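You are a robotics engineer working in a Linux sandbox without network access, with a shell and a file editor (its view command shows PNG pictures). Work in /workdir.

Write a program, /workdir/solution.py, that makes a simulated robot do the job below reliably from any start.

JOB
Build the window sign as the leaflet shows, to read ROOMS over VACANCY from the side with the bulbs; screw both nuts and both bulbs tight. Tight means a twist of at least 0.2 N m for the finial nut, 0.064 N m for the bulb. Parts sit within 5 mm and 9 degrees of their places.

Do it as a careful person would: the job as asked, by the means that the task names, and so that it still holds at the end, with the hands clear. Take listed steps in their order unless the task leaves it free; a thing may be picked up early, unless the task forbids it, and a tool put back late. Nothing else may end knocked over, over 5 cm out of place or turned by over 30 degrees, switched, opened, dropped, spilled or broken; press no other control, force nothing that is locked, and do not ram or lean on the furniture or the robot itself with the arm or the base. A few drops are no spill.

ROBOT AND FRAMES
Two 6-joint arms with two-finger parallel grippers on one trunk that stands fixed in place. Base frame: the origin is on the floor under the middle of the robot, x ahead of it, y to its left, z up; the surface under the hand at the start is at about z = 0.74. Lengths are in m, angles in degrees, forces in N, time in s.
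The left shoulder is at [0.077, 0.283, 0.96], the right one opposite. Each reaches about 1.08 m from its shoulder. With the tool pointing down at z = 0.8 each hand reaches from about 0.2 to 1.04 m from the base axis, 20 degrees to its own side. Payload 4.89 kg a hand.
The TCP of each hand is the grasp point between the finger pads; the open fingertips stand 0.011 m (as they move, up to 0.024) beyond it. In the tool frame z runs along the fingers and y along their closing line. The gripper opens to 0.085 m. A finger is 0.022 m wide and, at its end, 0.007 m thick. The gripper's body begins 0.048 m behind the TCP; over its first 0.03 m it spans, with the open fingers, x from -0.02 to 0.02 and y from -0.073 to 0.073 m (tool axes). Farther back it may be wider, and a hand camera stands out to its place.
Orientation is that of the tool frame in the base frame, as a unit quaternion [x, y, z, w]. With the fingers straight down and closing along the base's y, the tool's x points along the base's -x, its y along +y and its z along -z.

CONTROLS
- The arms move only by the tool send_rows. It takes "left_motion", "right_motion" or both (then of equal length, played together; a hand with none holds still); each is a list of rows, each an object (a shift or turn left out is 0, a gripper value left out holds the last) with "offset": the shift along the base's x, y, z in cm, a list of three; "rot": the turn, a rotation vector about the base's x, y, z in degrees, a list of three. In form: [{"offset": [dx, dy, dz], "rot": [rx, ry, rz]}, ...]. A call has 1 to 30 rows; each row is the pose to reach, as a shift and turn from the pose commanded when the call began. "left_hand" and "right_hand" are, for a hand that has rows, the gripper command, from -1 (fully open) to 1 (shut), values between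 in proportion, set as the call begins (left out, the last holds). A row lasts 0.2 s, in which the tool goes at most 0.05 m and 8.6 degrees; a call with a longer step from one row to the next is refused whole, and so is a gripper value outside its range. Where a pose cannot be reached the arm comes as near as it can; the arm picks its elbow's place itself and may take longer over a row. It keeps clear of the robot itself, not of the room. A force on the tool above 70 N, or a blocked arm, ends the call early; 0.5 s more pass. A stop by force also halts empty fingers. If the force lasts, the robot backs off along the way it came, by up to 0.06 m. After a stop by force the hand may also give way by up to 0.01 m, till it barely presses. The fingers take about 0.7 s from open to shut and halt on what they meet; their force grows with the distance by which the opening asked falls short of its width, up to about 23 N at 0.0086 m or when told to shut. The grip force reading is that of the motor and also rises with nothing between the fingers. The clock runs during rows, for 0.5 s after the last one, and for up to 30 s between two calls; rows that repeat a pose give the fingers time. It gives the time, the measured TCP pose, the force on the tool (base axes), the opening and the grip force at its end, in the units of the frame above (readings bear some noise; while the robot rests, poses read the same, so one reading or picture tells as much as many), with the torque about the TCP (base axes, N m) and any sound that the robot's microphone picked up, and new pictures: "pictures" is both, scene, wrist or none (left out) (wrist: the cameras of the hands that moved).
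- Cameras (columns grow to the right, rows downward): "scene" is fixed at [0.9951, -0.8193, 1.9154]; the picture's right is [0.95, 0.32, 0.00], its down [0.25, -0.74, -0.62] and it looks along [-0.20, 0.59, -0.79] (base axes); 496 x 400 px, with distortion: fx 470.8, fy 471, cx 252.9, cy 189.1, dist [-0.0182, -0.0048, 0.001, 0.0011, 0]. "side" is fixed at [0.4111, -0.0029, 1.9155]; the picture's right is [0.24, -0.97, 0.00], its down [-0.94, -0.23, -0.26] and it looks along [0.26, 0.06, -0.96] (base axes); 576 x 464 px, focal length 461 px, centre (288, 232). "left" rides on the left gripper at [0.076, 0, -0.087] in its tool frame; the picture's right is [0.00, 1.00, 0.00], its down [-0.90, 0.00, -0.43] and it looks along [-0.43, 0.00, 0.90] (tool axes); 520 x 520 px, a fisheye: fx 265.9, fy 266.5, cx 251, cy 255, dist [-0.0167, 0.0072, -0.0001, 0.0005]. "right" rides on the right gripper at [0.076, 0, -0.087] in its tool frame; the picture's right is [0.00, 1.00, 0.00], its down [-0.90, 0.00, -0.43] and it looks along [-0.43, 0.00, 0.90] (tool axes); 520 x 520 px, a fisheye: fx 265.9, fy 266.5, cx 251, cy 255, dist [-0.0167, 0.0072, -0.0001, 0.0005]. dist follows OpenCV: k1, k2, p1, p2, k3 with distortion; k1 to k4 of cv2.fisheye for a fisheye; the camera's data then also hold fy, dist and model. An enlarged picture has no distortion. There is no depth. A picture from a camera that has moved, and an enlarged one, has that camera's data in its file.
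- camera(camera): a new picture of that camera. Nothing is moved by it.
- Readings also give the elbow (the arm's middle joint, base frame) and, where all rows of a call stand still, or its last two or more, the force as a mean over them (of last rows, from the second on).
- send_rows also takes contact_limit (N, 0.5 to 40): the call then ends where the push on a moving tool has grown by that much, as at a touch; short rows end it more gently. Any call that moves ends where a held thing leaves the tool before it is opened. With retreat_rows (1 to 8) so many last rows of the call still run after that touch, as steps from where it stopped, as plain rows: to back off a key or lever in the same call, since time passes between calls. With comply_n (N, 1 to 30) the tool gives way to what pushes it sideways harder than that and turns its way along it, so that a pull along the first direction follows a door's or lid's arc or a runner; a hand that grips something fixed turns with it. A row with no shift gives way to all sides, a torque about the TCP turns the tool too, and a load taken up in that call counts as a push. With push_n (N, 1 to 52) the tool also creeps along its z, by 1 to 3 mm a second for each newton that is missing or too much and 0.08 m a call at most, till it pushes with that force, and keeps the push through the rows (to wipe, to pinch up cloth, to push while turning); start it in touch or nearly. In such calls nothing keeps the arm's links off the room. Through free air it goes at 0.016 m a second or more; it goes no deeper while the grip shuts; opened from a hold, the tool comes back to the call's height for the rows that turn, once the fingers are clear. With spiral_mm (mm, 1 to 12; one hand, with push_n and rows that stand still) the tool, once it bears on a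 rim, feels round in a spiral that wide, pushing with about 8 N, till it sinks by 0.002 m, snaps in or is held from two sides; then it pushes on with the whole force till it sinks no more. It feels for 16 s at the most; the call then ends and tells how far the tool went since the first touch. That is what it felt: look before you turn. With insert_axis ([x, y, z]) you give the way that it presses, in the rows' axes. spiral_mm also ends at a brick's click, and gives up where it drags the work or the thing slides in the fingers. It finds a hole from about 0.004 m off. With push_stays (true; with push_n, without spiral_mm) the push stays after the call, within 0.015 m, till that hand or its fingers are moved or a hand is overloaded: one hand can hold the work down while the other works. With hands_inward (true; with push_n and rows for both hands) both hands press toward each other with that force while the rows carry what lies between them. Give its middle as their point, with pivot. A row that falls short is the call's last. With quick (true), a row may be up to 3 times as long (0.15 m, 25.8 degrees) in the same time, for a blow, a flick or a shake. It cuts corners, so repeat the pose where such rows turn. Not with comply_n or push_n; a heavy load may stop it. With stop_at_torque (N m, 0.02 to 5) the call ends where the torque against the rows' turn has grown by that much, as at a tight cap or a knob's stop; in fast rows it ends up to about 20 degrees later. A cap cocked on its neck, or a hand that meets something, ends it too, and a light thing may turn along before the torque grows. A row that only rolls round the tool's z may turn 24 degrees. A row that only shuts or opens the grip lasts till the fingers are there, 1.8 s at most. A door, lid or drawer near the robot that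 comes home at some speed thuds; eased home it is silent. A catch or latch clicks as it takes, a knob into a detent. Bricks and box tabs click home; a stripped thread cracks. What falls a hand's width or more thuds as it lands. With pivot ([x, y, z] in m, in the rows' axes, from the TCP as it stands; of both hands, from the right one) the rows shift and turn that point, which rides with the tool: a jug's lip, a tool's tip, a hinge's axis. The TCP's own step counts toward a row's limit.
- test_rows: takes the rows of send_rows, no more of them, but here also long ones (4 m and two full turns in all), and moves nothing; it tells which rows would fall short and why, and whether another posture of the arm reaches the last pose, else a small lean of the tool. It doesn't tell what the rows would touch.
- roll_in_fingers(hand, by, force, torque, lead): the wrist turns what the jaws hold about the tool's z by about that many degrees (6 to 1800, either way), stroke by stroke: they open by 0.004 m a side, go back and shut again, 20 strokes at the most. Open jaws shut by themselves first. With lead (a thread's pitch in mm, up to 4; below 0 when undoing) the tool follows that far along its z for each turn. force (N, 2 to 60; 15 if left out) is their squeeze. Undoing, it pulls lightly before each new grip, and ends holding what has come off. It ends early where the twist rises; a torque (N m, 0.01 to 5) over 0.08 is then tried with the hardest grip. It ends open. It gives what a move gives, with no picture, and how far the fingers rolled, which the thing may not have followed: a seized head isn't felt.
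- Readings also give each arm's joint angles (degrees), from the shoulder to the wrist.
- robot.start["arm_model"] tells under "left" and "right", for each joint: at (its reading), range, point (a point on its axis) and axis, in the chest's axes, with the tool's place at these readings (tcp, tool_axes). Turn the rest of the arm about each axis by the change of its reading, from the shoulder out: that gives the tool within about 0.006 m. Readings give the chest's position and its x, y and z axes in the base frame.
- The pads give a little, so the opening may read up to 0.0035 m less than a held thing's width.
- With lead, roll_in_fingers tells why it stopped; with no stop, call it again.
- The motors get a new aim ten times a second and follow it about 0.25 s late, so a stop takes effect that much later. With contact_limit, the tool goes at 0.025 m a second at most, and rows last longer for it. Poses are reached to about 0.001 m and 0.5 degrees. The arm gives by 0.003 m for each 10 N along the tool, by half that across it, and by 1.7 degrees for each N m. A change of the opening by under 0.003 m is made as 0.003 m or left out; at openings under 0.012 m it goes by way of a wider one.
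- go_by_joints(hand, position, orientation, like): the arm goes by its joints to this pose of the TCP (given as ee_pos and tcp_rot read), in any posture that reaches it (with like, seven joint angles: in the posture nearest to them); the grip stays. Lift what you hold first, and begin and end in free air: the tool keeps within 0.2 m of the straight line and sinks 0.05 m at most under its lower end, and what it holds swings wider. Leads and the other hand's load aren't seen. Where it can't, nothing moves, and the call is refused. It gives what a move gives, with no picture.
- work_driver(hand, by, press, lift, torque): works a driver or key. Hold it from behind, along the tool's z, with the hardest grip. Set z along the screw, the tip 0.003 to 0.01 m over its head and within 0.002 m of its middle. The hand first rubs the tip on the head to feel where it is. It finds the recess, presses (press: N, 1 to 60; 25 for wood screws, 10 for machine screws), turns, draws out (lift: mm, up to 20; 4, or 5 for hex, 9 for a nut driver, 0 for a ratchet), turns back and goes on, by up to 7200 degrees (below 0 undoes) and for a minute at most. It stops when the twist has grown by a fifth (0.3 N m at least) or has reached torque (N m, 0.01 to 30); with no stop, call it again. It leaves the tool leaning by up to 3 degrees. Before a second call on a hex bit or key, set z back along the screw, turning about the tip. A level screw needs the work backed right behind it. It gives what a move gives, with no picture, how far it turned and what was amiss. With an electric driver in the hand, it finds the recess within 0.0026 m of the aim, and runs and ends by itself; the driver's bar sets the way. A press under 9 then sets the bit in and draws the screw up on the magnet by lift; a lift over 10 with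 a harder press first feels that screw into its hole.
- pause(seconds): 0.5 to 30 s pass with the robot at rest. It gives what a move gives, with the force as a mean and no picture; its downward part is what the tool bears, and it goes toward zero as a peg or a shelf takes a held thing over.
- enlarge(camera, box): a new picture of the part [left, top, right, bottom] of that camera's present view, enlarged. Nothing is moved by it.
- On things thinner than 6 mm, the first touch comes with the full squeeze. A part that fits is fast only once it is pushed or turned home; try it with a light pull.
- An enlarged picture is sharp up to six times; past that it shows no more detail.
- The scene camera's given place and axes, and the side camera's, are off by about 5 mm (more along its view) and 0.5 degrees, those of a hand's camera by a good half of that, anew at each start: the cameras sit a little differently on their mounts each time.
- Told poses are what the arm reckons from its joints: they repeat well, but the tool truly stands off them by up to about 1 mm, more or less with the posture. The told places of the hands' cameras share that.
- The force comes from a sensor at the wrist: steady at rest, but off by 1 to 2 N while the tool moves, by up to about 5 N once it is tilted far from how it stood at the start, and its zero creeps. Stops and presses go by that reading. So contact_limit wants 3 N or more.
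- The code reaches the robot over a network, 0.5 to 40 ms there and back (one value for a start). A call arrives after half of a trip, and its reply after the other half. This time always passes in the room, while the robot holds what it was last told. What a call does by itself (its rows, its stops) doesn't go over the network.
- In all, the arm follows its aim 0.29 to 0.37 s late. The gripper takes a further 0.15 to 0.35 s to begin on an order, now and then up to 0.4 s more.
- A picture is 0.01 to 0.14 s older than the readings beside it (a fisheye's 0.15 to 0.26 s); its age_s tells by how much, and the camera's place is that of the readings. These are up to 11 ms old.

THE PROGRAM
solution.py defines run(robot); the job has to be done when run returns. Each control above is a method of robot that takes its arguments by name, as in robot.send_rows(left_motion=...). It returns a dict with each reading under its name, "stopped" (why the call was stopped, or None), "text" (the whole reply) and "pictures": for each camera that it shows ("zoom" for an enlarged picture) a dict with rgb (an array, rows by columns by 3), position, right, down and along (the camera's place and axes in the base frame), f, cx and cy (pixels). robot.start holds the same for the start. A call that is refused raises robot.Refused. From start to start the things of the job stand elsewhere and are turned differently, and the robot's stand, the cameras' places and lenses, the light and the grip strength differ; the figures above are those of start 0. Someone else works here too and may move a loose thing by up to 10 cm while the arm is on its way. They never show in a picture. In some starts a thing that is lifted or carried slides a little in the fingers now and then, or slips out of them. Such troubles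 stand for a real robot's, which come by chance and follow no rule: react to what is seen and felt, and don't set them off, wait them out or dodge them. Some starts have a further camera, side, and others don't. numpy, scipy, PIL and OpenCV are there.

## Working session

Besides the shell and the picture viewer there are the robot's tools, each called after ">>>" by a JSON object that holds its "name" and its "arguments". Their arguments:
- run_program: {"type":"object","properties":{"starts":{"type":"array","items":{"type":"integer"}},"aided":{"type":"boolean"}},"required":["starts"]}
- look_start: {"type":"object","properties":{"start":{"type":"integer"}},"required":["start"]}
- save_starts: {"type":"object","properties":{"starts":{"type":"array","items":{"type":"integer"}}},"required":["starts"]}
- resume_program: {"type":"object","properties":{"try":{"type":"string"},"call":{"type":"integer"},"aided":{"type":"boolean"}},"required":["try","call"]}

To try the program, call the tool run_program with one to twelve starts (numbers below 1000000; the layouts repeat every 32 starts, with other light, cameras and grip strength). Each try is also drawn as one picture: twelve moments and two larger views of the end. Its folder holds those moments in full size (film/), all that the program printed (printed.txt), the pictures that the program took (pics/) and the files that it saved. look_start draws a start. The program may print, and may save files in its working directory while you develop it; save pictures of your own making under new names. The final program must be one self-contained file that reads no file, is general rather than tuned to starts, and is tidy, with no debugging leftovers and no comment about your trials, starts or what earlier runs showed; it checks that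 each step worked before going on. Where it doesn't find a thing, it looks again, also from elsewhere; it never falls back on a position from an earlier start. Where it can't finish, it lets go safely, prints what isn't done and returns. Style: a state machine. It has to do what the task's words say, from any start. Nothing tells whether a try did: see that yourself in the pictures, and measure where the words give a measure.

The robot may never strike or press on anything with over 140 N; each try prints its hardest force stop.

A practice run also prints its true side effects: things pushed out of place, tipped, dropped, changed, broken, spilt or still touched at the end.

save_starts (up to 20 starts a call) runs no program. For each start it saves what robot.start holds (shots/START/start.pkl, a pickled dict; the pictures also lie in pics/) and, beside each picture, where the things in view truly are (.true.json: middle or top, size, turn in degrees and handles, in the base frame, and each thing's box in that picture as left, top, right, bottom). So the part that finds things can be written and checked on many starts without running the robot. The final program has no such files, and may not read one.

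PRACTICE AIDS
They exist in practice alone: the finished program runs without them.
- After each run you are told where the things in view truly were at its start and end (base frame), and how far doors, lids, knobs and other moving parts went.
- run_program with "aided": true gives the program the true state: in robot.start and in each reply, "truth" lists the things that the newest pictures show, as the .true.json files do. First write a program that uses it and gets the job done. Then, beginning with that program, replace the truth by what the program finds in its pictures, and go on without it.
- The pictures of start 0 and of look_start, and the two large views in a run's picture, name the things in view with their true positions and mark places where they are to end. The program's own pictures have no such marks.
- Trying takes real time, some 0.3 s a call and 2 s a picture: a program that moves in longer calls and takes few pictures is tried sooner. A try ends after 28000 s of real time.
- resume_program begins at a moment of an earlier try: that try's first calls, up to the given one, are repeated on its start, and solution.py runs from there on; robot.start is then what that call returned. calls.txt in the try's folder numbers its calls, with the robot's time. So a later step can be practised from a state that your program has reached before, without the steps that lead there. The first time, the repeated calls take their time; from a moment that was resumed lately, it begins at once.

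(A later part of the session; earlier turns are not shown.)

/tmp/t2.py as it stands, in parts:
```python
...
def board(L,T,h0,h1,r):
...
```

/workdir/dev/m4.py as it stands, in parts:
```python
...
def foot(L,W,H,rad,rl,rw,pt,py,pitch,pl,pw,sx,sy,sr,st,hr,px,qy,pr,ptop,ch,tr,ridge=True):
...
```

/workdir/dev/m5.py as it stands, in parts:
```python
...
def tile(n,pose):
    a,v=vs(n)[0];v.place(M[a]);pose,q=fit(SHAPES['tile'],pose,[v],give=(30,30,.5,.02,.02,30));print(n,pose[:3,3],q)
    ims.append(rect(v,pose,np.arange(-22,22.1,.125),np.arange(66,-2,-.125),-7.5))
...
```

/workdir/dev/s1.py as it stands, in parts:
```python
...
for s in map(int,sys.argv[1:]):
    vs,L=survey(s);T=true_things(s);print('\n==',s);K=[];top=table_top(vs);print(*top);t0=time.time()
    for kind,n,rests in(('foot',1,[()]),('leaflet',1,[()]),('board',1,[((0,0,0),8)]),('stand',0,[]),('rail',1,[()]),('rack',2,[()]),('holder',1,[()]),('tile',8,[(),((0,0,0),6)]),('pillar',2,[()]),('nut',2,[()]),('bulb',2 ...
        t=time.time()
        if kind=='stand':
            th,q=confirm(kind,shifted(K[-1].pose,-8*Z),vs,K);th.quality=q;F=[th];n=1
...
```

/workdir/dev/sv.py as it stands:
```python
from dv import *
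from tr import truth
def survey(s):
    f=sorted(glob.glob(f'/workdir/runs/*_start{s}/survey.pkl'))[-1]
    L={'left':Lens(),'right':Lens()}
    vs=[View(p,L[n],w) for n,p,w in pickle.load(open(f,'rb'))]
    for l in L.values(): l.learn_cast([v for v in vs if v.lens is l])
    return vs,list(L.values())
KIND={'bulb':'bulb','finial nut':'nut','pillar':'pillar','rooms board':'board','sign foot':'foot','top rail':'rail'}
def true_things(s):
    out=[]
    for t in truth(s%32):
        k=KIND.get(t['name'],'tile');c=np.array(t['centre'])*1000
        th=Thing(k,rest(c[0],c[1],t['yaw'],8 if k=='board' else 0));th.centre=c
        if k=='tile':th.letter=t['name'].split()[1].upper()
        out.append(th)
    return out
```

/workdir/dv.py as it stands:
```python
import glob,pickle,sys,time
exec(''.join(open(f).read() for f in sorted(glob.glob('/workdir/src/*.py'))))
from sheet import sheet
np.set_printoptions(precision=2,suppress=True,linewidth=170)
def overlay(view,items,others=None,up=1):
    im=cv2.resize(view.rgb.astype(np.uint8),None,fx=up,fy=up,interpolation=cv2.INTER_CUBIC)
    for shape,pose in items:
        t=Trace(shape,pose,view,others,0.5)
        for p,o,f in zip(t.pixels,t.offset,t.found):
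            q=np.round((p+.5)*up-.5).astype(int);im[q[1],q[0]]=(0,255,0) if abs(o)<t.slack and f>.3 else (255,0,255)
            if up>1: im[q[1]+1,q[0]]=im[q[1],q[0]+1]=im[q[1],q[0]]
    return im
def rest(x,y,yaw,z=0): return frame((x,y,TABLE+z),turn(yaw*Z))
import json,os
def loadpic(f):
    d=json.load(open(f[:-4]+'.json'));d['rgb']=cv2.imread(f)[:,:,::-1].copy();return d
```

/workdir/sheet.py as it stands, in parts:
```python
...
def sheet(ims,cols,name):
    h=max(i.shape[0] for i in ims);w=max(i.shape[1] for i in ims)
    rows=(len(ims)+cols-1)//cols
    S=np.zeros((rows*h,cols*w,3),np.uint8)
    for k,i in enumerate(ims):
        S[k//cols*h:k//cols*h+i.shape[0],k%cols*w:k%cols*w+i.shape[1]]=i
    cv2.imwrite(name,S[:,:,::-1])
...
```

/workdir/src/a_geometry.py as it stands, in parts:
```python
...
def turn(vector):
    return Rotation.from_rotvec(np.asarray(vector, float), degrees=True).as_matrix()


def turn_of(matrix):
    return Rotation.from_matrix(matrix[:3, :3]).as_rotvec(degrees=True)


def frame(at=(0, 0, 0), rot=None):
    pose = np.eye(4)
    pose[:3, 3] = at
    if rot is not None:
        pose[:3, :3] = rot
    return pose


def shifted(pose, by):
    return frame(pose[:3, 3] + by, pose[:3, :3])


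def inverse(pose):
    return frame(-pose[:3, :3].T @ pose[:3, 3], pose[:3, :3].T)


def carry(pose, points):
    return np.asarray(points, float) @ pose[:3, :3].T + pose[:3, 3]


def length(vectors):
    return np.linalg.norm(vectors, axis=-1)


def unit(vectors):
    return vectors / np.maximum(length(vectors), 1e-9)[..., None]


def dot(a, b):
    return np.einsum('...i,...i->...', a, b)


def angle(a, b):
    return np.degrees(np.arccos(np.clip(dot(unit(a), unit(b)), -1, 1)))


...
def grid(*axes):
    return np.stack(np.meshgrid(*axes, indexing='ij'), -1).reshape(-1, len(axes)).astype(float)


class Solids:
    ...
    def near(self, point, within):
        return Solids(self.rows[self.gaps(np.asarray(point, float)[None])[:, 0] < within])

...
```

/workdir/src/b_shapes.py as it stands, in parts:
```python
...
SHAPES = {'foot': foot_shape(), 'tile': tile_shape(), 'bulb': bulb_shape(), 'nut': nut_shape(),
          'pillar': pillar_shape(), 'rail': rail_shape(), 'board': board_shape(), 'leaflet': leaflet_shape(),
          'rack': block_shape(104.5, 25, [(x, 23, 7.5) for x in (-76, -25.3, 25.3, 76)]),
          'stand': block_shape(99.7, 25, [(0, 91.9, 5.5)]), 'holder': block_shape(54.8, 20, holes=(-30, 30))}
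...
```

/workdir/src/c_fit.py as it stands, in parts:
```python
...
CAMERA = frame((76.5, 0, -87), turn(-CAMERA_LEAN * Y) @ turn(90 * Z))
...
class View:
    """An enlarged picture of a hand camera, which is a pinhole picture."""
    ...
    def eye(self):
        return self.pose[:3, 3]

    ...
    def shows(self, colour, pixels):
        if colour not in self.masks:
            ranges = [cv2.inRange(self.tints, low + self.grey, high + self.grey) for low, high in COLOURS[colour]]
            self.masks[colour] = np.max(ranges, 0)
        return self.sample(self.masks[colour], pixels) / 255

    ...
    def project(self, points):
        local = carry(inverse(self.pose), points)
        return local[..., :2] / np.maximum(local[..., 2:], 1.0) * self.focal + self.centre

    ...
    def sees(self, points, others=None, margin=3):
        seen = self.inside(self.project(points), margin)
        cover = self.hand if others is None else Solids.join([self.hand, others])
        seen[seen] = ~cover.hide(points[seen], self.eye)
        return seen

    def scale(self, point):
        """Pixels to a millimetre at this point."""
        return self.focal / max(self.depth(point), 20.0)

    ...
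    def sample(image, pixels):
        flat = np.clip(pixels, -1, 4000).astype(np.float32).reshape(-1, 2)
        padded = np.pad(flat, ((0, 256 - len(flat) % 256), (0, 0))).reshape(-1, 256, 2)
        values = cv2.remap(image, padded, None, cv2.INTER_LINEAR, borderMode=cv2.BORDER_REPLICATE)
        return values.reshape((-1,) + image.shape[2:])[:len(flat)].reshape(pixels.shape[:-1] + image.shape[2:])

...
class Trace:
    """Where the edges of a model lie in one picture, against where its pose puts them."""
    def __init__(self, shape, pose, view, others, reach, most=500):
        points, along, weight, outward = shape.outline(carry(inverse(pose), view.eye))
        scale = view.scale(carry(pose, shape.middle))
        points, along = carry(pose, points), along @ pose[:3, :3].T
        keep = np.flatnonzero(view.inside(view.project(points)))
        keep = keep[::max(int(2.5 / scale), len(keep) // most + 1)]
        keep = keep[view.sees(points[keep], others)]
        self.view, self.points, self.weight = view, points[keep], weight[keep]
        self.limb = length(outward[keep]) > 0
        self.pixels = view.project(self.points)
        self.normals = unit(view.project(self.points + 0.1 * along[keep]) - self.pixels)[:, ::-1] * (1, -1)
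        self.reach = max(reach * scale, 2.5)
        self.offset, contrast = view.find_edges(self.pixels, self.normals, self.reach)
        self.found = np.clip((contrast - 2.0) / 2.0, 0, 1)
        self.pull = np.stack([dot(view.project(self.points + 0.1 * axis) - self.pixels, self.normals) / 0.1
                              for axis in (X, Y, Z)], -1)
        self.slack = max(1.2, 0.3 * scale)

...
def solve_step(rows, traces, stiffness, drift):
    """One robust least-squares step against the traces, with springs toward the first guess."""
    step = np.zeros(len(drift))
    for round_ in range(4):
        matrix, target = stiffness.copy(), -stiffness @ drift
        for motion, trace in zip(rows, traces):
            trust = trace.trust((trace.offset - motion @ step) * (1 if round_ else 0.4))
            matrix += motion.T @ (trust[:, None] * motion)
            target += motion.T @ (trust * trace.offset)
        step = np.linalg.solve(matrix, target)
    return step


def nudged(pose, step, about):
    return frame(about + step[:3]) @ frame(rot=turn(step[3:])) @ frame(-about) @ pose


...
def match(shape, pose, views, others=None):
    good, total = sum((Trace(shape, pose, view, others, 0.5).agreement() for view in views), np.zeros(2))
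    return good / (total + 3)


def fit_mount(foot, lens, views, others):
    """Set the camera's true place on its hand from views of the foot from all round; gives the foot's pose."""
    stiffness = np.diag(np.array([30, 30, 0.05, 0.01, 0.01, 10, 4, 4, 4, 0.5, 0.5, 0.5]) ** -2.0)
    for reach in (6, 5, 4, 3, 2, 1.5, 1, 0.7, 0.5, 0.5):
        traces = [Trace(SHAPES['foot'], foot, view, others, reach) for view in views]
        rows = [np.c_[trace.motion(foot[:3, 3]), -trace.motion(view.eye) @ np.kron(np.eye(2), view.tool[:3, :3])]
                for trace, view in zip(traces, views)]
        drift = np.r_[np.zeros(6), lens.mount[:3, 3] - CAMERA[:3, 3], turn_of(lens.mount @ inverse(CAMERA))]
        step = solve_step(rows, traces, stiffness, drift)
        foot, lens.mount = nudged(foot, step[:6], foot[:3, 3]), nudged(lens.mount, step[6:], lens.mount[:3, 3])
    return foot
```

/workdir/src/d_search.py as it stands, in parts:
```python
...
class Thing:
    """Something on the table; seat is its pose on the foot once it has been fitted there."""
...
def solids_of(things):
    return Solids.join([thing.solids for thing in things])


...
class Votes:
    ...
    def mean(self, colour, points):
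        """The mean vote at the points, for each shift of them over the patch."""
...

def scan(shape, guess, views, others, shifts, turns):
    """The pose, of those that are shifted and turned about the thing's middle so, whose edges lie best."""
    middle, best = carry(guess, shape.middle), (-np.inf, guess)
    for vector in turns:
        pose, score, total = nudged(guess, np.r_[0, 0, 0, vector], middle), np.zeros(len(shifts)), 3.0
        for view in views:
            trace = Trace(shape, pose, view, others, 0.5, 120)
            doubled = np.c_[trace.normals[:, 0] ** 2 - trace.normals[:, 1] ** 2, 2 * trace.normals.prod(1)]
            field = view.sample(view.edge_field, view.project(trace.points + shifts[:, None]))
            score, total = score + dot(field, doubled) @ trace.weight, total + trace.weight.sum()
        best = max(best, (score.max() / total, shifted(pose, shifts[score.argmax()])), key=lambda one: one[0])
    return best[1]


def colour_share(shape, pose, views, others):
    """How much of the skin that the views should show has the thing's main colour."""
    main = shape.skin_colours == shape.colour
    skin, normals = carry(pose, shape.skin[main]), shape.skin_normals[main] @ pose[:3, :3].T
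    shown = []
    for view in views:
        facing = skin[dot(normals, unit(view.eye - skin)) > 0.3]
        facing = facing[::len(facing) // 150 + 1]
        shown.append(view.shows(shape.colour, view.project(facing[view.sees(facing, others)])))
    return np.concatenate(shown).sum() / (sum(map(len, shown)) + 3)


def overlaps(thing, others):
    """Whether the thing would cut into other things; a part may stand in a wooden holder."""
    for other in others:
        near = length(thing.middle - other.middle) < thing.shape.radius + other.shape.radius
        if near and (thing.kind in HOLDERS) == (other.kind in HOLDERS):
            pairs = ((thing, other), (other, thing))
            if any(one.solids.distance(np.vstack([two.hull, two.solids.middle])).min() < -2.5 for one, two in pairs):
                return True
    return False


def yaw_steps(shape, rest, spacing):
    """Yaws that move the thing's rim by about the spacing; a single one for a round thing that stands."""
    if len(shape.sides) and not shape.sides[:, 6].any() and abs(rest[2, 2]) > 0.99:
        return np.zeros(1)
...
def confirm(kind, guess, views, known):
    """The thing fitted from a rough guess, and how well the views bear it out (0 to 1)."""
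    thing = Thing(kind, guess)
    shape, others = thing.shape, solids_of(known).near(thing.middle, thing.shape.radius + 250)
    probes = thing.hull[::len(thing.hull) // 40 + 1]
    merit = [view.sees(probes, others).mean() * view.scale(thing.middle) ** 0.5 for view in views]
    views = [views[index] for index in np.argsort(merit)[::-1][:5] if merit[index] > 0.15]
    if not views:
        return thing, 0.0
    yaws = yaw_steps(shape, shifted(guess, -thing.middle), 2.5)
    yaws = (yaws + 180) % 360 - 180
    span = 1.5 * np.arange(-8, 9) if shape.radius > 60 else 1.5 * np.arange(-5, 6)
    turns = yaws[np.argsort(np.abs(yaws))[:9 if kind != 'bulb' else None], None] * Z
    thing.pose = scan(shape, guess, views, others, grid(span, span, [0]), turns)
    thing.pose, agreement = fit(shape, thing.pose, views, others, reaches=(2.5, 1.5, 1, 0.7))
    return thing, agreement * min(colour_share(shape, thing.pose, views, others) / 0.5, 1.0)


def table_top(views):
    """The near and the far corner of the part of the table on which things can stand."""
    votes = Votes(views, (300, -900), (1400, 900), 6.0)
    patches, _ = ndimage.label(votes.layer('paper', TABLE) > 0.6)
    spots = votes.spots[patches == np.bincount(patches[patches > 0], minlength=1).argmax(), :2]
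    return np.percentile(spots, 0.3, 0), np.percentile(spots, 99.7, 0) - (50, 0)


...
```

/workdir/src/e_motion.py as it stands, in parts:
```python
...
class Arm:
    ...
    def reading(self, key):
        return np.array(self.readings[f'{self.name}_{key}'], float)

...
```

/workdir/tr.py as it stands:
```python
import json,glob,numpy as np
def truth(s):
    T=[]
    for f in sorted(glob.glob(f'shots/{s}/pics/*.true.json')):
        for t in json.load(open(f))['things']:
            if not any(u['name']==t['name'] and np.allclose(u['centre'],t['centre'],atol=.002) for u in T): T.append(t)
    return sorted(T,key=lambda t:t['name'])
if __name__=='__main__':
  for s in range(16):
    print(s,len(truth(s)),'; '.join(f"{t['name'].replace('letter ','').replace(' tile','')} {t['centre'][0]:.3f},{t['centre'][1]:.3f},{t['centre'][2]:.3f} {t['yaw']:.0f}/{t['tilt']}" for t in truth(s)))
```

View /tmp/a.png

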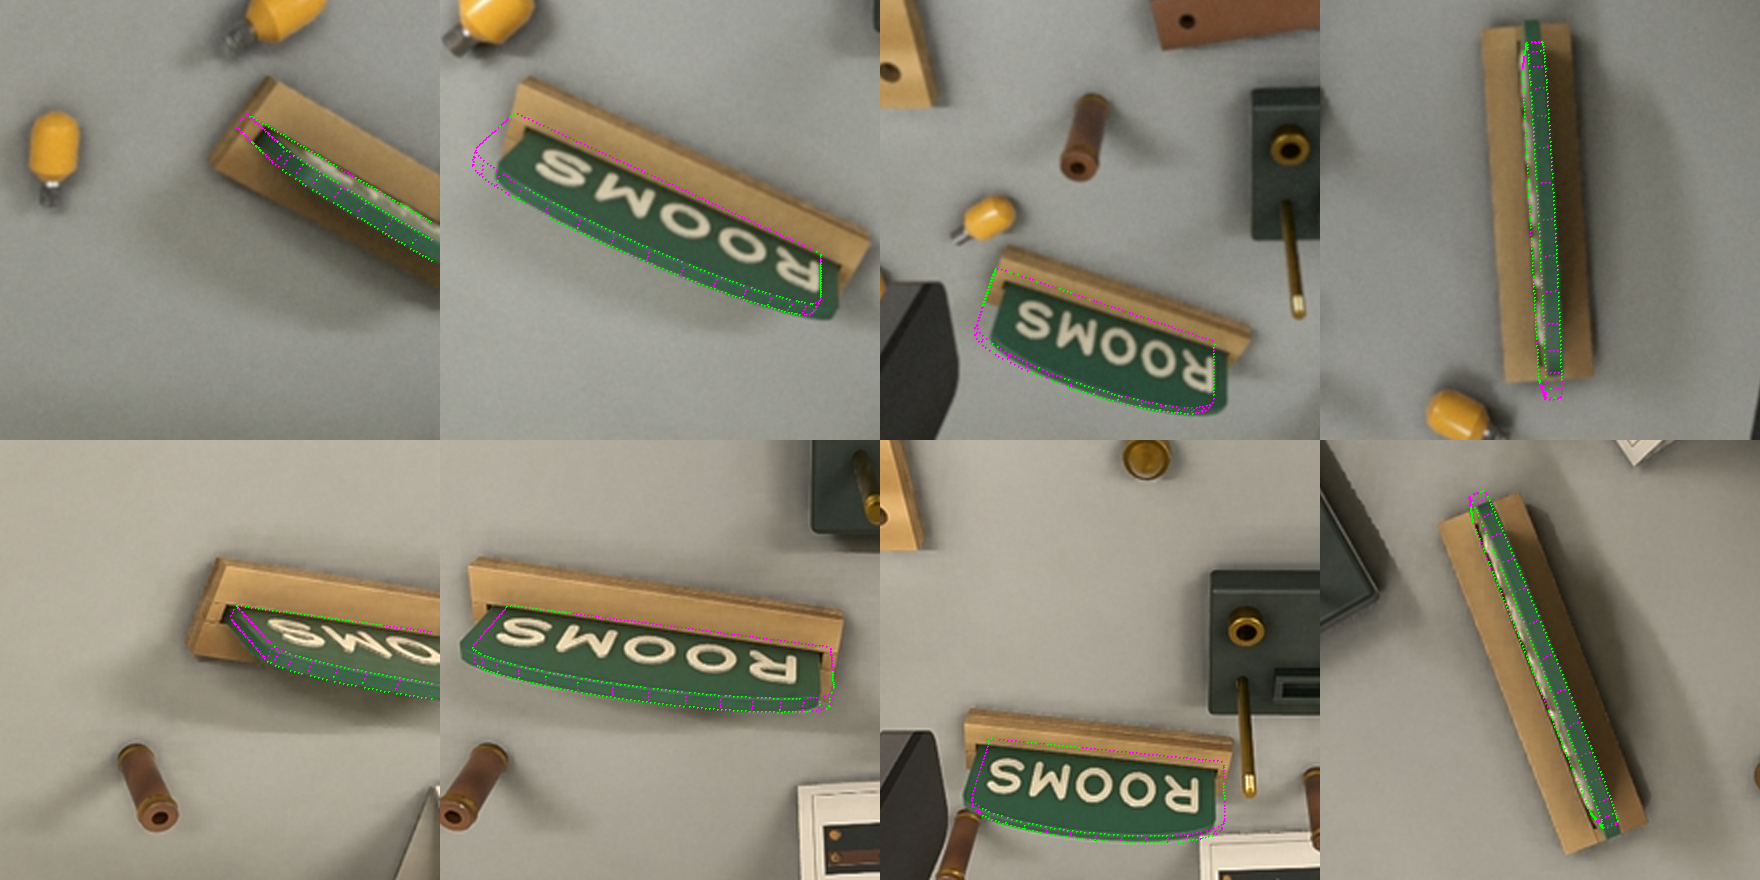

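```bash
cd /workdir; python - <<'E'
p='/workdir/src/c_fit.py';s=open(p).read()
s=s.replace("""        self.limb = length(outward[keep]) > 0
        self.pixels = view.project(self.points)
        self.normals = unit(view.project(self.points + 0.1 * along[keep]) - self.pixels)[:, ::-1] * (1, -1)
""","""        self.limb = length(outward[keep]) > 0
        self.pixels = view.project(self.points)
        self.normals = unit(view.project(self.points + 0.1 * along[keep]) - self.pixels)[:, ::-1] * (1, -1)
        self.normals[dot(view.project(self.points + outward[keep] @ pose[:3, :3].T) - self.pixels, self.normals) < 0] *= -1
""")
old=s[s.index('def fit_mount('):]
new='''def scan(shape, guess, views, others, shifts, turns):
    """The pose, of those that are shifted and turned about the thing's middle so, whose outline lies best."""
    middle, best = carry(guess, shape.middle), (-np.inf, guess)
    for vector in turns:
        pose, score, total = nudged(guess, np.r_[0, 0, 0, vector], middle), np.zeros(len(shifts)), 3.0
        for view in views:
            trace = Trace(shape, pose, view, others, 0.5, 120)
            pixels, normals = view.project(trace.points + shifts[:, None]), trace.normals
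            doubled = np.c_[normals[:, 0] ** 2 - normals[:, 1] ** 2, 2 * normals.prod(1)]
            within, beyond = (view.shows(shape.colour, pixels + side * normals) for side in (-3, 3))
            score += (dot(view.sample(view.edge_field, pixels), doubled) + 0.5 * (within - beyond) * trace.limb) @ trace.weight
            total += trace.weight.sum()
        best = max(best, (score.max() / total, shifted(pose, shifts[score.argmax()])), key=lambda one: one[0])
    return best[1]


def level_shifts(reach, pitch=1.5):
    span = pitch * np.arange(-int(reach / pitch), int(reach / pitch) + 1)
    return grid(span, span, [0])


def fit_mount(foot, lens, views, others):
    """Set the camera's true place on its hand from views of the foot from all round; gives the foot's pose."""
    shape, stiffness = SHAPES['foot'], np.diag(np.array([30, 30, 0.05, 0.01, 0.01, 10, 3, 3, 3, 0.4, 0.4, 0.4]) ** -2.0)
    for reach in (12, 2.5, 2, 1.5, 1, 0.7, 0.5, 0.5):
        traces = []
        for view in views:
            seen = scan(shape, foot, [view], others, level_shifts(reach), np.outer((-0.6, 0, 0.6), Z)) if reach > 3 else foot
            trace = Trace(shape, seen, view, others, min(reach, 2.5))
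            trace.offset += dot(trace.pixels - view.project(carry(foot @ inverse(seen), trace.points)), trace.normals)
            traces.append(trace)
        rows = [np.c_[trace.motion(foot[:3, 3]), -trace.motion(view.eye) @ np.kron(np.eye(2), view.tool[:3, :3])]
                for trace, view in zip(traces, views)]
        drift = np.r_[np.zeros(6), lens.mount[:3, 3] - CAMERA[:3, 3], turn_of(lens.mount @ inverse(CAMERA))]
        step = solve_step(rows, traces, stiffness, drift)
        foot, lens.mount = nudged(foot, step[:6], foot[:3, 3]), nudged(lens.mount, step[6:], lens.mount[:3, 3])
    return foot


'''
s=s.replace(old,new)
s=s.replace("""    for round_ in range(4):
        matrix, target = stiffness.copy(), -stiffness @ drift
        for motion, trace in zip(rows, traces):
            trust = trace.trust((trace.offset - motion @ step) * (1 if round_ else 0.4))
""","""    for strictness in (0.1, 0.4, 1, 1, 1):
        matrix, target = stiffness.copy(), -stiffness @ drift
        for motion, trace in zip(rows, traces):
            trust = trace.trust((trace.offset - motion @ step) * strictness)
""")
open(p,'w').write(s)
p='/workdir/src/d_search.py';s=open(p).read()
s=s.replace(s[s.index('def scan('):s.index('def colour_share(')],'')
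s=s.replace("""    span = 1.5 * np.arange(-8, 9) if shape.radius > 60 else 1.5 * np.arange(-5, 6)
""","").replace("grid(span, span, [0]), turns)","level_shifts(12 if shape.radius > 60 else 7.5), turns)")
s=s.replace("return np.percentile(spots, 0.3, 0), np.percentile(spots, 99.7, 0) - (50, 0)","return np.percentile(spots, 0.3, 0) + (-20, 40), np.percentile(spots, 99.7, 0) - (50, 40)")
open(p,'w').write(s)
p='/workdir/dev/s1.py';s=open(p).read()
s=s.replace("('board',1,[((0,0,0),8)]),('stand',0,[]),","('stand',1,[()]),('board',1,[((0,0,0),8)]),").replace("if kind=='stand':","if 0:")
s=s.replace("        line=f","        if kind=='foot':print([(l.mount[:3,3]-CAMERA[:3,3],turn_of(l.mount@inverse(CAMERA))) for l in L],round(match(SHAPES['foot'],F[0].pose,vs),2))\n        line=f").replace("print(*top);","")
open(p,'w').write(s)
E
python dev/s1.py 39 34 32 37 40 > /tmp/o1 & python dev/s1.py 35 36 33 38 > /tmp/o2; wait; cat /tmp/o1 /tmp/o2 | sed 's/array//g'
```

```text
== 39
[(([-0.31,  0.82,  2.16]), ([ 0.14, -0.21,  0.34])), (([1.1 , 1.4 , 1.98]), ([-0.09,  0.09, -0.07]))] 0.89
foot 6s: 0.57(0.9,0); leaflet 3s: 0.97 | 0.23; stand 2s: 0.81 | 0.79; board 1s: 0.75(0.8,0); rail 2s: 0.88(0.4,0) | 0.12(502.9,-2); rack 2s: 0.73 0.70 | 0.31; holder 2s: 0.92; tile 4s: 0.98(0.1,-0) 0.97(0.8,-0) 0.95(1.0,0) 0.95(0.5,-0) 0.93(135.4,88) 0.90(0.8,0) 0.90(0.7,-1) 0.79(0.8,-0); pillar 2s: 0.91(1.4) 0.88(0.3) | 0.32(604.2); nut 1s: 0.90(0.3) 0.82(0.3) | 0.21(394.7); bulb 8s: 0.93(0.5) 0.90(1.0); 
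== 34
[(([ 1.13,  1.  , -0.03]), ([-0.03,  0.05,  0.05])), (([-4.55,  0.28,  5.79]), ([-0.2 ,  0.12,  0.2 ]))] 0.8
foot 4s: 0.50(1.1,0); leaflet 3s: 0.84; stand 1s: 0.79 | 0.76; board 1s: 0.93(2.3,-0); rail 2s: 0.76(1.4,0) | 0.25(445.4,-2); rack 2s: 0.87 0.84 | 0.17; holder 2s: 0.68; tile 5s: 0.97(1.9,0) 0.97(0.8,0) 0.97(1.9,0) 0.97(67.1,-76) 0.93(1.3,-1) 0.91(2.6,0) 0.82(1.6,-2) 0.62(0.8,0); pillar 1s: 0.89(1.4) 0.84(1.8) | 0.41(409.1); nut 1s: 0.78(1.6) 0.76(1.0) | 0.23(417.6); bulb 6s: 0.84(1.5) 0.83(1.9); 
== 32
[(([-0.91,  0.13,  1.3 ]), ([-0.1 , -0.12, -0.08])), (([-2.89,  2.42,  3.98]), ([ 0.02, -0.27,  0.37]))] 0.7
foot 6s: 0.55(1.0,0); leaflet 3s: 0.66 | 0.27; stand 1s: 0.87 | 0.82; board 1s: 0.94(0.5,0); rail 2s: 0.79(0.7,0) | 0.23(552.3,4); rack 2s: 0.87 0.79 | 0.20; holder 2s: 0.81; tile 4s: 0.97(99.0,-75) 0.97(1.8,0) 0.96(1.1,-1) 0.94(1.9,0) 0.92(2.6,0) 0.86(1.4,-0) 0.84(1.4,-1) 0.74(1.8,-5) | 0.24(245.0,-90); pillar 1s: 0.77(2.0) 0.75(0.4) | 0.32(331.2); nut 1s: 0.72(0.6) 0.71(0.5) | 0.31(244.2); bulb 9s: 0.81(0.4) 0.73(0.5); 
== 37
[(([ 2.9 ,  1.17, -2.5 ]), ([ 0.07, -0.06, -0.17])), (([ 0.19, -1.25,  1.14]), ([ 0.23,  0.03, -0.13]))] 0.91
foot 6s: 0.63(0.6,0); leaflet 3s: 0.99; stand 1s: 0.81 | 0.78; board 1s: 0.90(0.0,0); rail 2s: 0.85(0.1,0) | 0.13(391.8,4); rack 2s: 0.83 0.81 | 0.23; holder 2s: 0.89; tile 4s: 0.97(0.8,0) 0.96(0.6,-0) 0.96(1.3,-2) 0.95(1.6,-0) 0.94(1.9,-1) 0.94(111.9,34) 0.94(1.9,-0) 0.92(1.6,0) | 0.13(244.6,-60); pillar 1s: 0.92(0.8) 0.92(0.7) | 0.39(127.5); nut 1s: 0.89(0.4) 0.83(1.0) | 0.33(172.8); bulb 8s: 0.93(0.7) 0.86(1.0); 
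== 40
[(([-0.81, -0.24, -0.34]), ([ 0.19, -0.04,  0.11])), (([-0.1 ,  0.35,  4.45]), ([-0.03,  0.34,  0.22]))] 0.81
foot 6s: 0.50(0.5,0); leaflet 3s: 0.97 | 0.26; stand 1s: 0.77 | 0.75; board 1s: 0.69(0.8,-0); rail 2s: 0.74(0.7,-1) | 0.18(330.4,-3); rack 2s: 0.77 0.70 | 0.20; holder 2s: 0.86; tile 4s: 0.96(1.4,-0) 0.96(95.5,80) 0.95(0.6,-1) 0.90(0.5,0) 0.90(0.6,-0) 0.87(0.6,1) 0.77(0.9,1) 0.76(0.6,1); pillar 1s: 0.91(0.2) 0.89(0.2) | 0.43(385.5); nut 1s: 0.88(0.8) 0.86(0.8) | 0.19(189.0); bulb 6s: 0.86(0.5) 0.74(0.6); 
== 35
[(([-0.92, -0.38, -1.29]), ([-0.01, -0.05, -0.02])), (([-0.73,  1.11,  2.14]), ([ 0.08,  0.17, -0.15]))] 0.9
foot 6s: 0.66(1.1,0); leaflet 3s: 0.98 | 0.20; stand 1s: 0.78 | 0.78; board 1s: 0.81(1.9,-0); rail 2s: 0.91(1.1,0) | 0.16(337.1,0); rack 2s: 0.84 0.68 | 0.22; holder 2s: 0.85; tile 5s: 0.97(1.7,0) 0.96(2.2,-1) 0.96(90.3,0) 0.95(1.5,0) 0.95(2.7,0) 0.93(0.5,-0) 0.93(1.8,0) 0.90(1.6,1); pillar 1s: 0.93(1.0) 0.88(1.5) | 0.43(362.7); nut 1s: 0.84(2.0) 0.82(1.6) | 0.31(251.9); bulb 7s: 0.88(1.0) 0.83(1.0); 
== 36
[(([-0.32, -1.03, -6.29]), ([ 0.13, -0.19,  0.16])), (([ 1.5 ,  1.69, -0.59]), ([-0.09, -0.18, -0.08]))] 0.91
foot 6s: 0.46(1.1,0); leaflet 3s: 1.00 | 0.21; stand 1s: 0.81 | 0.78; board 1s: 0.95(0.5,0); rail 2s: 0.85(1.0,-0) | 0.21(470.6,3); rack 2s: 0.82 0.80 | 0.21; holder 2s: 0.87; tile 4s: 0.97(2.1,1) 0.96(1.5,-0) 0.96(143.8,72) 0.92(1.3,0) 0.91(1.6,1) 0.91(1.9,-0) 0.89(1.7,-0) 0.89(0.7,0); pillar 1s: 0.94(0.6) 0.87(0.6) | 0.39(299.5); nut 1s: 0.90(0.6) 0.85(0.3) | 0.26(142.0); bulb 8s: 0.94(0.5) 0.84(0.8); 
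== 33
[(([ 0.93, -1.06,  1.93]), ([-0.15, -0.04,  0.38])), (([ 0.47,  0.02, -0.49]), ([ 0.23, -0.2 ,  0.04]))] 0.92
foot 5s: 0.75(0.1,-0); leaflet 2s: 0.99; stand 1s: 0.82 | 0.73; board 1s: 0.90(0.3,-0); rail 2s: 0.81(0.2,0); rack 2s: 0.85 0.76 | 0.23; holder 2s: 0.85; tile 4s: 0.96(0.8,1) 0.96(0.3,-1) 0.95(81.1,4) 0.92(0.8,-1) 0.92(0.3,0) 0.89(1.2,0) 0.86(1.5,0) 0.83(0.2,0); pillar 1s: 0.86(0.4) 0.85(0.5) | 0.35(148.4); nut 1s: 0.82(0.4) 0.78(0.2) | 0.25(205.0); bulb 7s: 0.86(1.0) 0.85(0.2); 
== 38
[(([-1.77,  1.02,  1.33]), ([ 0.19, -0.22, -0.09])), (([1.85, 1.93, 0.76]), ([0.01, 0.02, 0.18]))] 0.9
foot 6s: 0.70(0.8,-0); leaflet 3s: 0.99 | 0.33; stand 1s: 0.81 | 0.80; board 1s: 0.79(0.4,-1); rail 2s: 0.86(0.6,-1) | 0.15(348.5,-2); rack 2s: 0.81 0.66 | 0.31; holder 2s: 0.90; tile 4s: 0.98(0.7,-0) 0.96(0.3,0) 0.96(1.0,-1) 0.92(0.7,0) 0.92(1.0,0) 0.91(0.6,-0) 0.90(81.4,39) 0.82(1.0,1); pillar 2s: 0.91(0.3) 0.90(0.5) | 0.38(237.4); nut 1s: 0.86(0.3) 0.83(0.6) | 0.19(90.4); bulb 7s: 0.91(0.2) 0.86(0.2); 
```

```bash
cd /workdir; cat >> src/d_search.py <<'E'
# ---------------------------------------------------------------- reading

def arc(start, end):
    turns = np.radians(np.linspace(start, end, 24))
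    return np.c_[12 * np.cos(turns), 15.4 * np.sin(turns)]


def lettering(*strokes):
    """A tile's face with these strokes on it, at four pixels to the millimetre."""
    face = np.zeros((4 * 64, 4 * 64), np.uint8)
    cv2.polylines(face, [np.int32(4 * (np.array(stroke) + 32)) for stroke in strokes], False, 1, 23)
    return face


LETTERS = {'V': lettering([(-11.5, 15), (0, -15.5), (11.5, 15)]),
           'A': lettering([(-11.5, -15.5), (0, 15), (11.5, -15.5)], [(-8, -6.5), (8, -6.5)]),
           'C': lettering(arc(38, 322)),
           'N': lettering([(-11, -15.5), (-11, 15), (11, -15.5), (11, 15)]),
           'Y': lettering([(-11.5, 15), (0, -1), (11.5, 15)], [(0, -1), (0, -15.5)]),
           'O': lettering(arc(0, 360))}


def spun(pose, shape, vector):
    """The pose after a turn of the thing about its own middle and axes."""
    return pose @ frame(shape.middle) @ frame(rot=turn(vector)) @ frame(-shape.middle)


def face_spots(pose, spots, view, others):
    """The spots of the front face that a view shows, and what each is worth for reading."""
    points = carry(pose, spots)
    facing = dot(unit(view.eye - points.mean(0)), -pose[:3, 1])
    if facing < 0.15:
        return np.zeros(len(spots), bool), 0.0
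    return view.sees(points, others), min(facing * view.scale(points.mean(0)), 1.0) * facing / len(spots)


def read_tile(tile, views, others):
    """Turn the tile's pose so that its letter is in front and upright; gives the letter, or None if in doubt."""
    spots, readings, reds = grid(np.arange(-18, 19), [-7.7], np.arange(11, 54)), [], []
    for vector in (0 * Z, 180 * Z, 180 * Y, 180 * X):
        pose = spun(tile.pose, tile.shape, vector)
        sums, shown = np.zeros((len(LETTERS), 2)), np.zeros(2)
        for view in views:
            seen, worth = face_spots(pose, spots, view, others)
            red = view.shows('red', view.project(carry(pose, spots[seen])))
            rays = spots[seen] - carry(inverse(pose), view.eye)
            depths = spots[seen] + np.array([0, 0.8, 1.6])[:, None, None] * rays / rays[:, 1:2]
            for total, face in zip(sums, LETTERS.values()):
                drawn = view.sample(face, 4 * (depths[..., ::2] + (32, 0))).max(0)
                total += worth * np.array([(red * drawn).sum(), np.maximum(red, drawn).sum()])
            shown += worth * np.array([red.sum(), len(red)])
        reds.append((shown[0] - 0.15 * shown[1], pose))
        readings += [(both / (either + 0.02), letter, pose) for (both, either), letter in zip(sums, LETTERS)]
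    score, letter, pose = max(readings, key=lambda reading: round(reading[0], 1))
    score = max(other for other, name, _ in readings if name == letter)
    lead = score - max(other for other, name, _ in readings if name != letter)
    tile.info = (letter, round(score, 2), round(lead, 2))
    if score > 0.55 and lead > 0.1:
        tile.pose = pose
        return letter
    tile.pose = max(reds[:2], key=lambda option: option[0])[1]
    return None


E
cat > dev/s4.py <<'E'
exec(open('dev/sv.py').read())
acc={}
for s in range(32,41):
    vs,L=survey(s);K,M=pickle.load(open(f'/tmp/K{s}.pkl','rb'));K=[Thing(*k) for k in K];T=true_things(s)
    for l,m in zip(L,M): l.mount=m
    line=f'{s}: '
    for t in K:
        if t.kind!='tile':continue
        o=solids_of([k for k in K if k is not t]).near(t.middle,250);t0=time.time()
        l=read_tile(t,vs,o);u=min((u for u in T if u.kind=='tile'),key=lambda u:length(u.centre-t.middle))
        tl,a=(u.letter,angle(u.pose[:3,1],t.pose[:3,1])) if length(u.centre-t.middle)<9 else('O',0)
        line+=f'{tl}>{l or "?"}({t.info[0]},{t.info[1]},{t.info[2]}){"FLIP" if a>20 else ""}{"UPSIDE" if t.pose[2,2]<0 else ""} '
        if a<20 and t.pose[2,2]>0:
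            sp=grid(np.arange(-20,20,.25),[-7.7],np.arange(0,64,.25))
            for v in vs:
                se,w=face_spots(t.pose,sp[::101],v,o)
                if se.all() and w*len(se)>.15: acc.setdefault(tl,[]).append(v.shows('red',v.project(carry(t.pose,sp))).reshape(160,256).T)
    print(line,round(time.time()-t0,2))
ims=[]
for k,a in acc.items():
    m=np.mean(a,0);im=np.dstack([m*255,m*255,LETTERS[k][:,48:208]*160]).astype(np.uint8)[::-1];ims.append(cv2.resize(im,None,fx=1.5,fy=1.5))
sheet(ims,6,'/tmp/a.png')
E
python dev/s4.py
```

```text
32: O>?(C,0.67,-0.07) N>?(N,0.17,0.04) A>A(A,0.74,0.11) C>?(C,0.57,0.05) Y>?(V,0.0,0.0) V>?(V,0.46,0.05) C>C(C,0.56,0.1) A>?(A,0.45,0.07)  0.14
33: V>?(V,0.0,0.0) C>?(V,0.0,0.0) O>?(O,0.73,0.1) A>?(A,0.74,0.08) A>?(A,0.54,0.04) C>?(A,0.11,-0.01) Y>Y(Y,0.66,0.16) N>N(N,0.6,0.26)  0.06
34: C>?(C,0.57,0.06) N>N(N,0.64,0.3) V>?(V,0.67,0.08) O>?(O,0.72,0.09) Y>?(Y,0.52,0.04) A>?(A,0.56,0.04) A>?(A,0.48,0.04) C>?(C,0.35,0.02)  0.04
35: A>A(A,0.76,0.13) V>?(V,0.0,0.0) O>?(O,0.74,0.1) C>?(C,0.58,0.04) C>?(V,0.0,0.0) A>?(A,0.67,0.08) Y>?(Y,0.49,0.06) N>N(N,0.75,0.36)  0.07
36: C>?(C,0.6,0.06) C>?(V,0.0,0.0) O>?(O,0.71,0.1) A>?(A,0.57,0.04) A>?(A,0.53,0.05) N>?(N,0.53,0.19) V>?(V,0.72,0.07) Y>?(Y,0.26,0.03)  0.04
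37: C>?(V,0.0,0.0) V>?(V,0.58,0.06) A>A(A,0.7,0.11) A>?(A,0.58,0.07) C>?(C,0.28,0.01) O>O(O,0.73,0.1) Y>?(Y,0.58,0.1) N>?(V,0.0,0.0)  0.03
38: V>?(V,0.59,0.07) C>?(C,0.63,0.07) Y>?(V,0.0,0.0) A>A(A,0.65,0.1) A>?(A,0.69,0.09) N>?(N,0.51,0.19) O>?(O,0.72,0.07) C>?(C,0.51,0.08)  0.05
39: A>?(V,0.0,0.0) C>?(C,0.65,0.07) A>?(V,0.0,0.0) Y>Y(Y,0.56,0.12) O>?(O,0.76,0.07) C>?(C,0.54,0.08) V>?(V,0.72,0.07) N>?(N,0.41,0.14)  0.04
40: N>N(N,0.61,0.28) O>?(O,0.72,0.09) C>?(V,0.08,-0.02) V>?(V,0.61,0.08) C>?(C,0.51,0.05) Y>?(Y,0.55,0.11) A>?(A,0.65,0.09) A>?(A,0.64,0.06)  0.07
```

View /tmp/a.png

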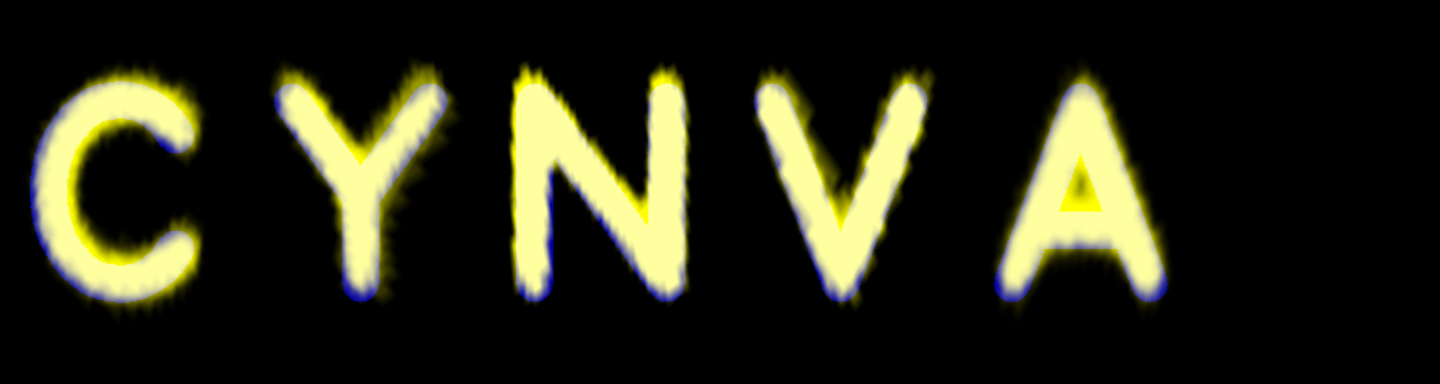

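```bash
cd /workdir; python - <<'E'
p='/workdir/src/d_search.py';s=open(p).read()
s=s[:s.index('def face_spots(')]
s+='''def face_evidence(pose, spots, colour, views, others):
    """For spots on the two faces of a flat thing: each sighting's spot, line of sight, worth and colour."""
    sightings = [np.zeros((0, 8))]
    for view, side in itertools.product(views, (-1, 1)):
        face, eye = spots * (1, side, 1), carry(inverse(pose), view.eye)
        facing = side * unit(eye - face.mean(0))[1]
        if facing > 0.12:
            face = face[view.sees(carry(pose, face), others)]
            worth = min(facing * view.scale(pose[:3, 3]), 1.0) * facing / len(spots)
            shown = view.shows(colour, view.project(carry(pose, face)))
            sightings.append(np.c_[face, face - eye, np.full(len(face), worth), shown])
    sightings = np.vstack(sightings)
    return sightings[:, :3], sightings[:, 3:6], sightings[:, 6], sightings[:, 7]


def read_tile(tile, views, others):
    """Turn the tile's pose so that its letter is in front and upright; gives the letter, or None if in doubt."""
    spots = grid(np.arange(-18, 19), [7.7], np.arange(11, 54))
    spots, sights, worth, red = face_evidence(tile.pose, spots, 'red', views, others)
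    raised = spots + np.array([0, 0.8, 1.6])[:, None, None] * sights / np.abs(sights[:, 1:2])
    readings = []
    for doubt, vector in enumerate((0 * Z, 180 * Z, 180 * Y, 180 * X)):
        local = (raised - tile.shape.middle) @ turn(vector)
        for letter, face in LETTERS.items():
            drawn = View.sample(face, 4 * (local[..., ::2] + 32)).max(0) * (local[0, :, 1] < 0)
            error = worth @ np.abs(drawn - red)
            readings.append((error + 0.02 * doubt * (worth @ drawn + 1e-3), letter, vector, drawn))
    error, letter, vector, drawn = min(readings, key=lambda reading: reading[0])
    tile.pose = spun(tile.pose, tile.shape, vector)
    tile.info = (letter, round(min((other - error) / (worth @ np.abs(drawn - rival) + 0.005) for other, name, _, rival in readings if name != letter), 2))
    clear = all(other - error > 0.35 * (worth @ np.abs(drawn - rival) + 0.005)
                for other, name, _, rival in readings if name != letter)
    return letter if clear and error < 0.8 * worth @ drawn else None


def read_board(board, views, others):
    """Turn the board's pose so that its lettering is in front; tells whether a face was seen well enough."""
    spots = grid(np.arange(-75, 76, 2), [4.5], np.arange(22, 49, 2))
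    spots, _, worth, green = face_evidence(board.pose, spots, 'green', views, others)
    votes = worth * np.sign(spots[:, 1]) * (green - 0.8)
    if votes.sum() < 0:
        board.pose = spun(board.pose, board.shape, 180 * Z)
    board.info = (round(votes.sum(), 3), round(worth.sum(), 3), [round(np.average(green[m], weights=worth[m]), 2) for m in (spots[:, 1] < 0, spots[:, 1] > 0) if m.any()])
    return abs(votes.sum()) > 0.03


'''
open(p,'w').write(s)
p='/workdir/dev/s4.py';s=open(p).read()
s=s[:s.index('        if a<20 and')].replace(',{t.info[2]}','')+'''    b=[k for k in K if k.kind=='board'][0];r=read_board(b,vs,solids_of([k for k in K if k is not b]));u=[k for k in T if k.kind=='board'][0]
    print(line,r,b.info,round(angle(u.pose[:3,1],b.pose[:3,1])))
'''
open(p,'w').write(s)
E
python dev/s4.py | sed 's/np.float64//g'
```

```text
32: O>?(O,0.01) N>?(Y,0.0) A>?(A,0.01) C>?(C,0.0) Y>?(Y,0.0) V>?(V,0.0) C>?(C,0.0) A>?(A,0.0)  True ((-0.309), (0.59), [(0.28)]) 0
33: V>?(V,0.0) C>?(V,0.0) O>?(O,0.01) A>?(A,0.01) A>?(A,0.0) C>?(C,0.0) Y>?(Y,0.0) N>?(N,0.0)  True ((-0.391), (0.753), [(0.28)]) 0
34: C>?(C,0.0) N>?(N,0.01) V>?(V,0.0) O>?(O,0.01) Y>?(Y,0.0) A>?(A,0.0) A>?(A,0.0) C>?(C,0.0)  True ((-0.323), (0.621), [(0.28)]) 0
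35: A>?(A,0.01) V>?(V,0.0) O>?(O,0.01) C>?(C,0.0) C>?(V,0.0) A>?(A,0.0) Y>?(Y,0.0) N>?(N,0.01)  True ((-0.364), (0.662), [(0.25)]) 0
36: C>?(C,0.0) C>?(V,0.0) O>?(O,0.0) A>?(A,0.0) A>?(A,0.0) N>?(N,0.0) V>?(V,0.0) Y>?(A,0.0)FLIPUPSIDE  True ((-0.331), (0.642), [(0.28)]) 0
37: C>?(V,0.0) V>?(V,0.0) A>?(A,0.0) A>?(A,0.0) C>?(V,0.0)FLIP O>?(O,0.01) Y>?(Y,0.0) N>?(V,0.0)  True ((-0.395), (0.781), [(0.29)]) 0
38: V>?(V,0.0) C>?(C,0.0) Y>?(V,0.0) A>?(A,0.0) A>?(A,0.0) N>?(N,0.0) O>?(O,0.01) C>?(C,0.0)  True ((-0.377), (0.695), [(0.26)]) 1
39: A>?(V,0.0) C>?(C,0.0) A>?(V,0.0) Y>?(Y,0.0) O>?(O,0.01) C>?(C,0.0) V>?(V,0.0) N>?(N,0.0)  True ((-0.336), (0.632), [(0.0), (0.26)]) 0
40: N>?(N,0.01) O>?(O,0.01) C>?(Y,0.0) V>?(V,0.0) C>?(C,0.0) Y>?(Y,0.0) A>?(A,0.0) A>?(A,0.0)  True ((-0.415), (0.772), [(0.26)]) 0
```

```bash
cd /workdir; python - <<'E'
p='/workdir/src/d_search.py';s=open(p).read()
s=s.replace("face = np.zeros((4 * 64, 4 * 64), np.uint8)","face = np.zeros((4 * 64, 4 * 64), np.float32)")
s=s.replace("worth, green = face_evidence(board.pose, spots, 'green'","worth, pale = face_evidence(board.pose, spots, 'cream'").replace("(green - 0.8)","(0.15 - pale)").replace("np.average(green[m]","np.average(pale[m]")
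open(p,'w').write(s)
E
python dev/s4.py | sed 's/np.float64//g'
```

```text
32: O>O(O,0.48) N>?(Y,0.02) A>A(A,0.49) C>C(C,0.56) Y>?(Y,0.15) V>V(V,0.41) C>C(C,0.7) A>?(A,0.19)  True ((-0.223), (0.59), [(0.53)]) 0
33: V>?(V,0.0) C>?(V,0.0) O>O(O,0.47) A>A(A,0.52) A>?(A,0.1) C>?(C,0.25) Y>Y(Y,0.49) N>N(N,0.59)  True ((-0.285), (0.753), [(0.53)]) 0
34: C>C(C,0.54) N>N(N,0.62) V>V(V,0.64) O>O(O,0.47) Y>?(Y,0.33) A>?(A,0.07) A>?(A,0.02) C>?(C,0.32)  True ((-0.229), (0.621), [(0.52)]) 0
35: A>A(A,0.52) V>?(V,0.0) O>O(O,0.5) C>C(C,0.54) C>?(V,0.0) A>A(A,0.42) Y>Y(Y,0.38) N>N(N,0.67)  True ((-0.263), (0.662), [(0.55)]) 0
36: C>C(C,0.57) C>?(V,0.0) O>O(O,0.46) A>?(A,0.11) A>?(A,0.11) N>?(N,0.28) V>V(V,0.66) Y>?(A,0.02)FLIPUPSIDE  True ((-0.22), (0.642), [(0.49)]) 0
37: C>?(V,0.0) V>V(V,0.56) A>A(A,0.35) A>?(A,0.2) C>?(V,0.0)FLIP O>O(O,0.46) Y>Y(Y,0.52) N>?(V,0.0)  True ((-0.274), (0.781), [(0.5)]) 0
38: V>V(V,0.59) C>C(C,0.62) Y>?(V,0.0) A>?(A,0.28) A>A(A,0.43) N>N(N,0.47) O>O(O,0.47) C>C(C,0.5)  True ((-0.273), (0.695), [(0.54)]) 1
39: A>?(V,0.0) C>C(C,0.6) A>?(V,0.0) Y>Y(Y,0.61) O>O(O,0.62) C>C(C,0.55) V>V(V,0.6) N>?(N,0.3)  True ((-0.242), (0.632), [(0.0), (0.54)]) 0
40: N>N(N,0.61) O>O(O,0.44) C>?(Y,0.1) V>V(V,0.66) C>C(C,0.46) Y>Y(Y,0.44) A>?(A,0.23) A>?(A,0.15)  True ((-0.299), (0.772), [(0.54)]) 0
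```

```bash
cd /workdir; grep -l roll_in dev/*.py; grep -h -A6 "roll_in" dev/e8.py dev/e9.py dev/e10.py 2>/dev/null | head -40; grep -h -i "rolled" runs/*/printed.txt | sed 's/[0-9.]\+/N/g' | sort | uniq -c | sort -rn | cut -c1-520 | head; grep -h -o "stopped=.*" runs/*/printed.txt | sed 's/[0-9.]\+/N/g' | sort | uniq -c
```

```text
dev/e10.py
dev/e6.py
dev/e7.py
        R.call('roll_in_fingers',hand='right',by=360,force=15,torque=0.3,lead=1.25);R.aim=R.pose;say(R,'rolled');txt(R);print(yaw_and_lean(R.pose))
        stop=readings['stopped']
        P=carry(foot,(END,POST_Y,118));v=R.look(P+10*Z,25);b,q=fit(SHAPES['nut'],frame(P),[v],give=(.3,.3,5,.3,.3,1));print('  nut',b[:3,3]-P+4*Z,round(q,2))
        if stop:break
    up(R,990)
    foot=refoot(R,foot,carry(foot,(END,0,30)))
    b=locate(R,'nut',foot@frame((END,POST_Y,114)),give=(1,1,4,1,1,1));print((inverse(foot)@b)[:3,3])
     17    TEXT: fingers rolled: N | strokes: N
      9    TEXT: fingers rolled: N | strokes: N | stopped: the twist at the wrist rose to the torque asked for
      5 [rolled] t=N pos=[ N -N  N] w=N gf=N F=[-N  N  N] M=[-N, -N, -N] stopped=None
      4 [rolled] t=N pos=[ N -N  N] w=N gf=N F=[-N  N -N] M=[-N, -N, N] stopped=the twist at the wrist rose to the torque asked for
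      2 [rolled] t=N pos=[ N -N  N] w=N gf=N F=[-N  N -N] M=[-N, N, N] stopped=the twist at the wrist rose to the torque asked for
      2 [rolled] t=N pos=[ N -N  N] w=N gf=N F=[-N  N  N ] M=[-N, -N, -N] stopped=None
      1 {'stopped': 'the twist at the wrist rose to the torque asked for', 'time_s': N, 'arm_model': {'left': {'at': [-N, N, N, N, N, N, -N], 'range': [[-N, N], [-N, N], [N, N], [N, N], [-N, N], [-N, N], [-N, N]], 'point': [[N, N, N], [N, N, N], [N, N, N], [N, N, N], [N, N, N], [N, N, N], [N, N, N]], 'axis': [[N, N, -N], [-N, N, N], [N, N, N], [-N, N, N], [N, -N, N], [N, N, N], [-N, -N, N]], 'slides': [False, False, False, False, False, False, False], 'tcp': [N, N, N], 'tool_axes': [[-N, N, -N], [N, N, N], [N, N, -
      1 [rolled] t=N pos=[ N -N  N] w=N gf=N F=[N  N N] M=[-N, N, N] stopped=None
      1 [rolled] t=N pos=[ N -N  N] w=N gf=N F=[N  N  N] M=[-N, N, -N] stopped=None
      1 [rolled] t=N pos=[ N -N  N] w=N gf=N F=[-N  N -N] M=[-N, N, -N] stopped=None
     92 stopped=None
      1 stopped=stopped in row N (left hand): it sank and bears again, or is held from two sides; the commanded pose is now the measured one
      4 stopped=stopped in row N (left hand): the force on the tool changed by as much as was asked; the commanded pose now lies on the row's line, as far along as the tool got
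      7 stopped=stopped in row N (right hand): the force on the tool changed by as much as was asked; the commanded pose now lies on the row's line, as far along as the tool got
      9 stopped=the twist at the wrist rose to the torque asked for
```

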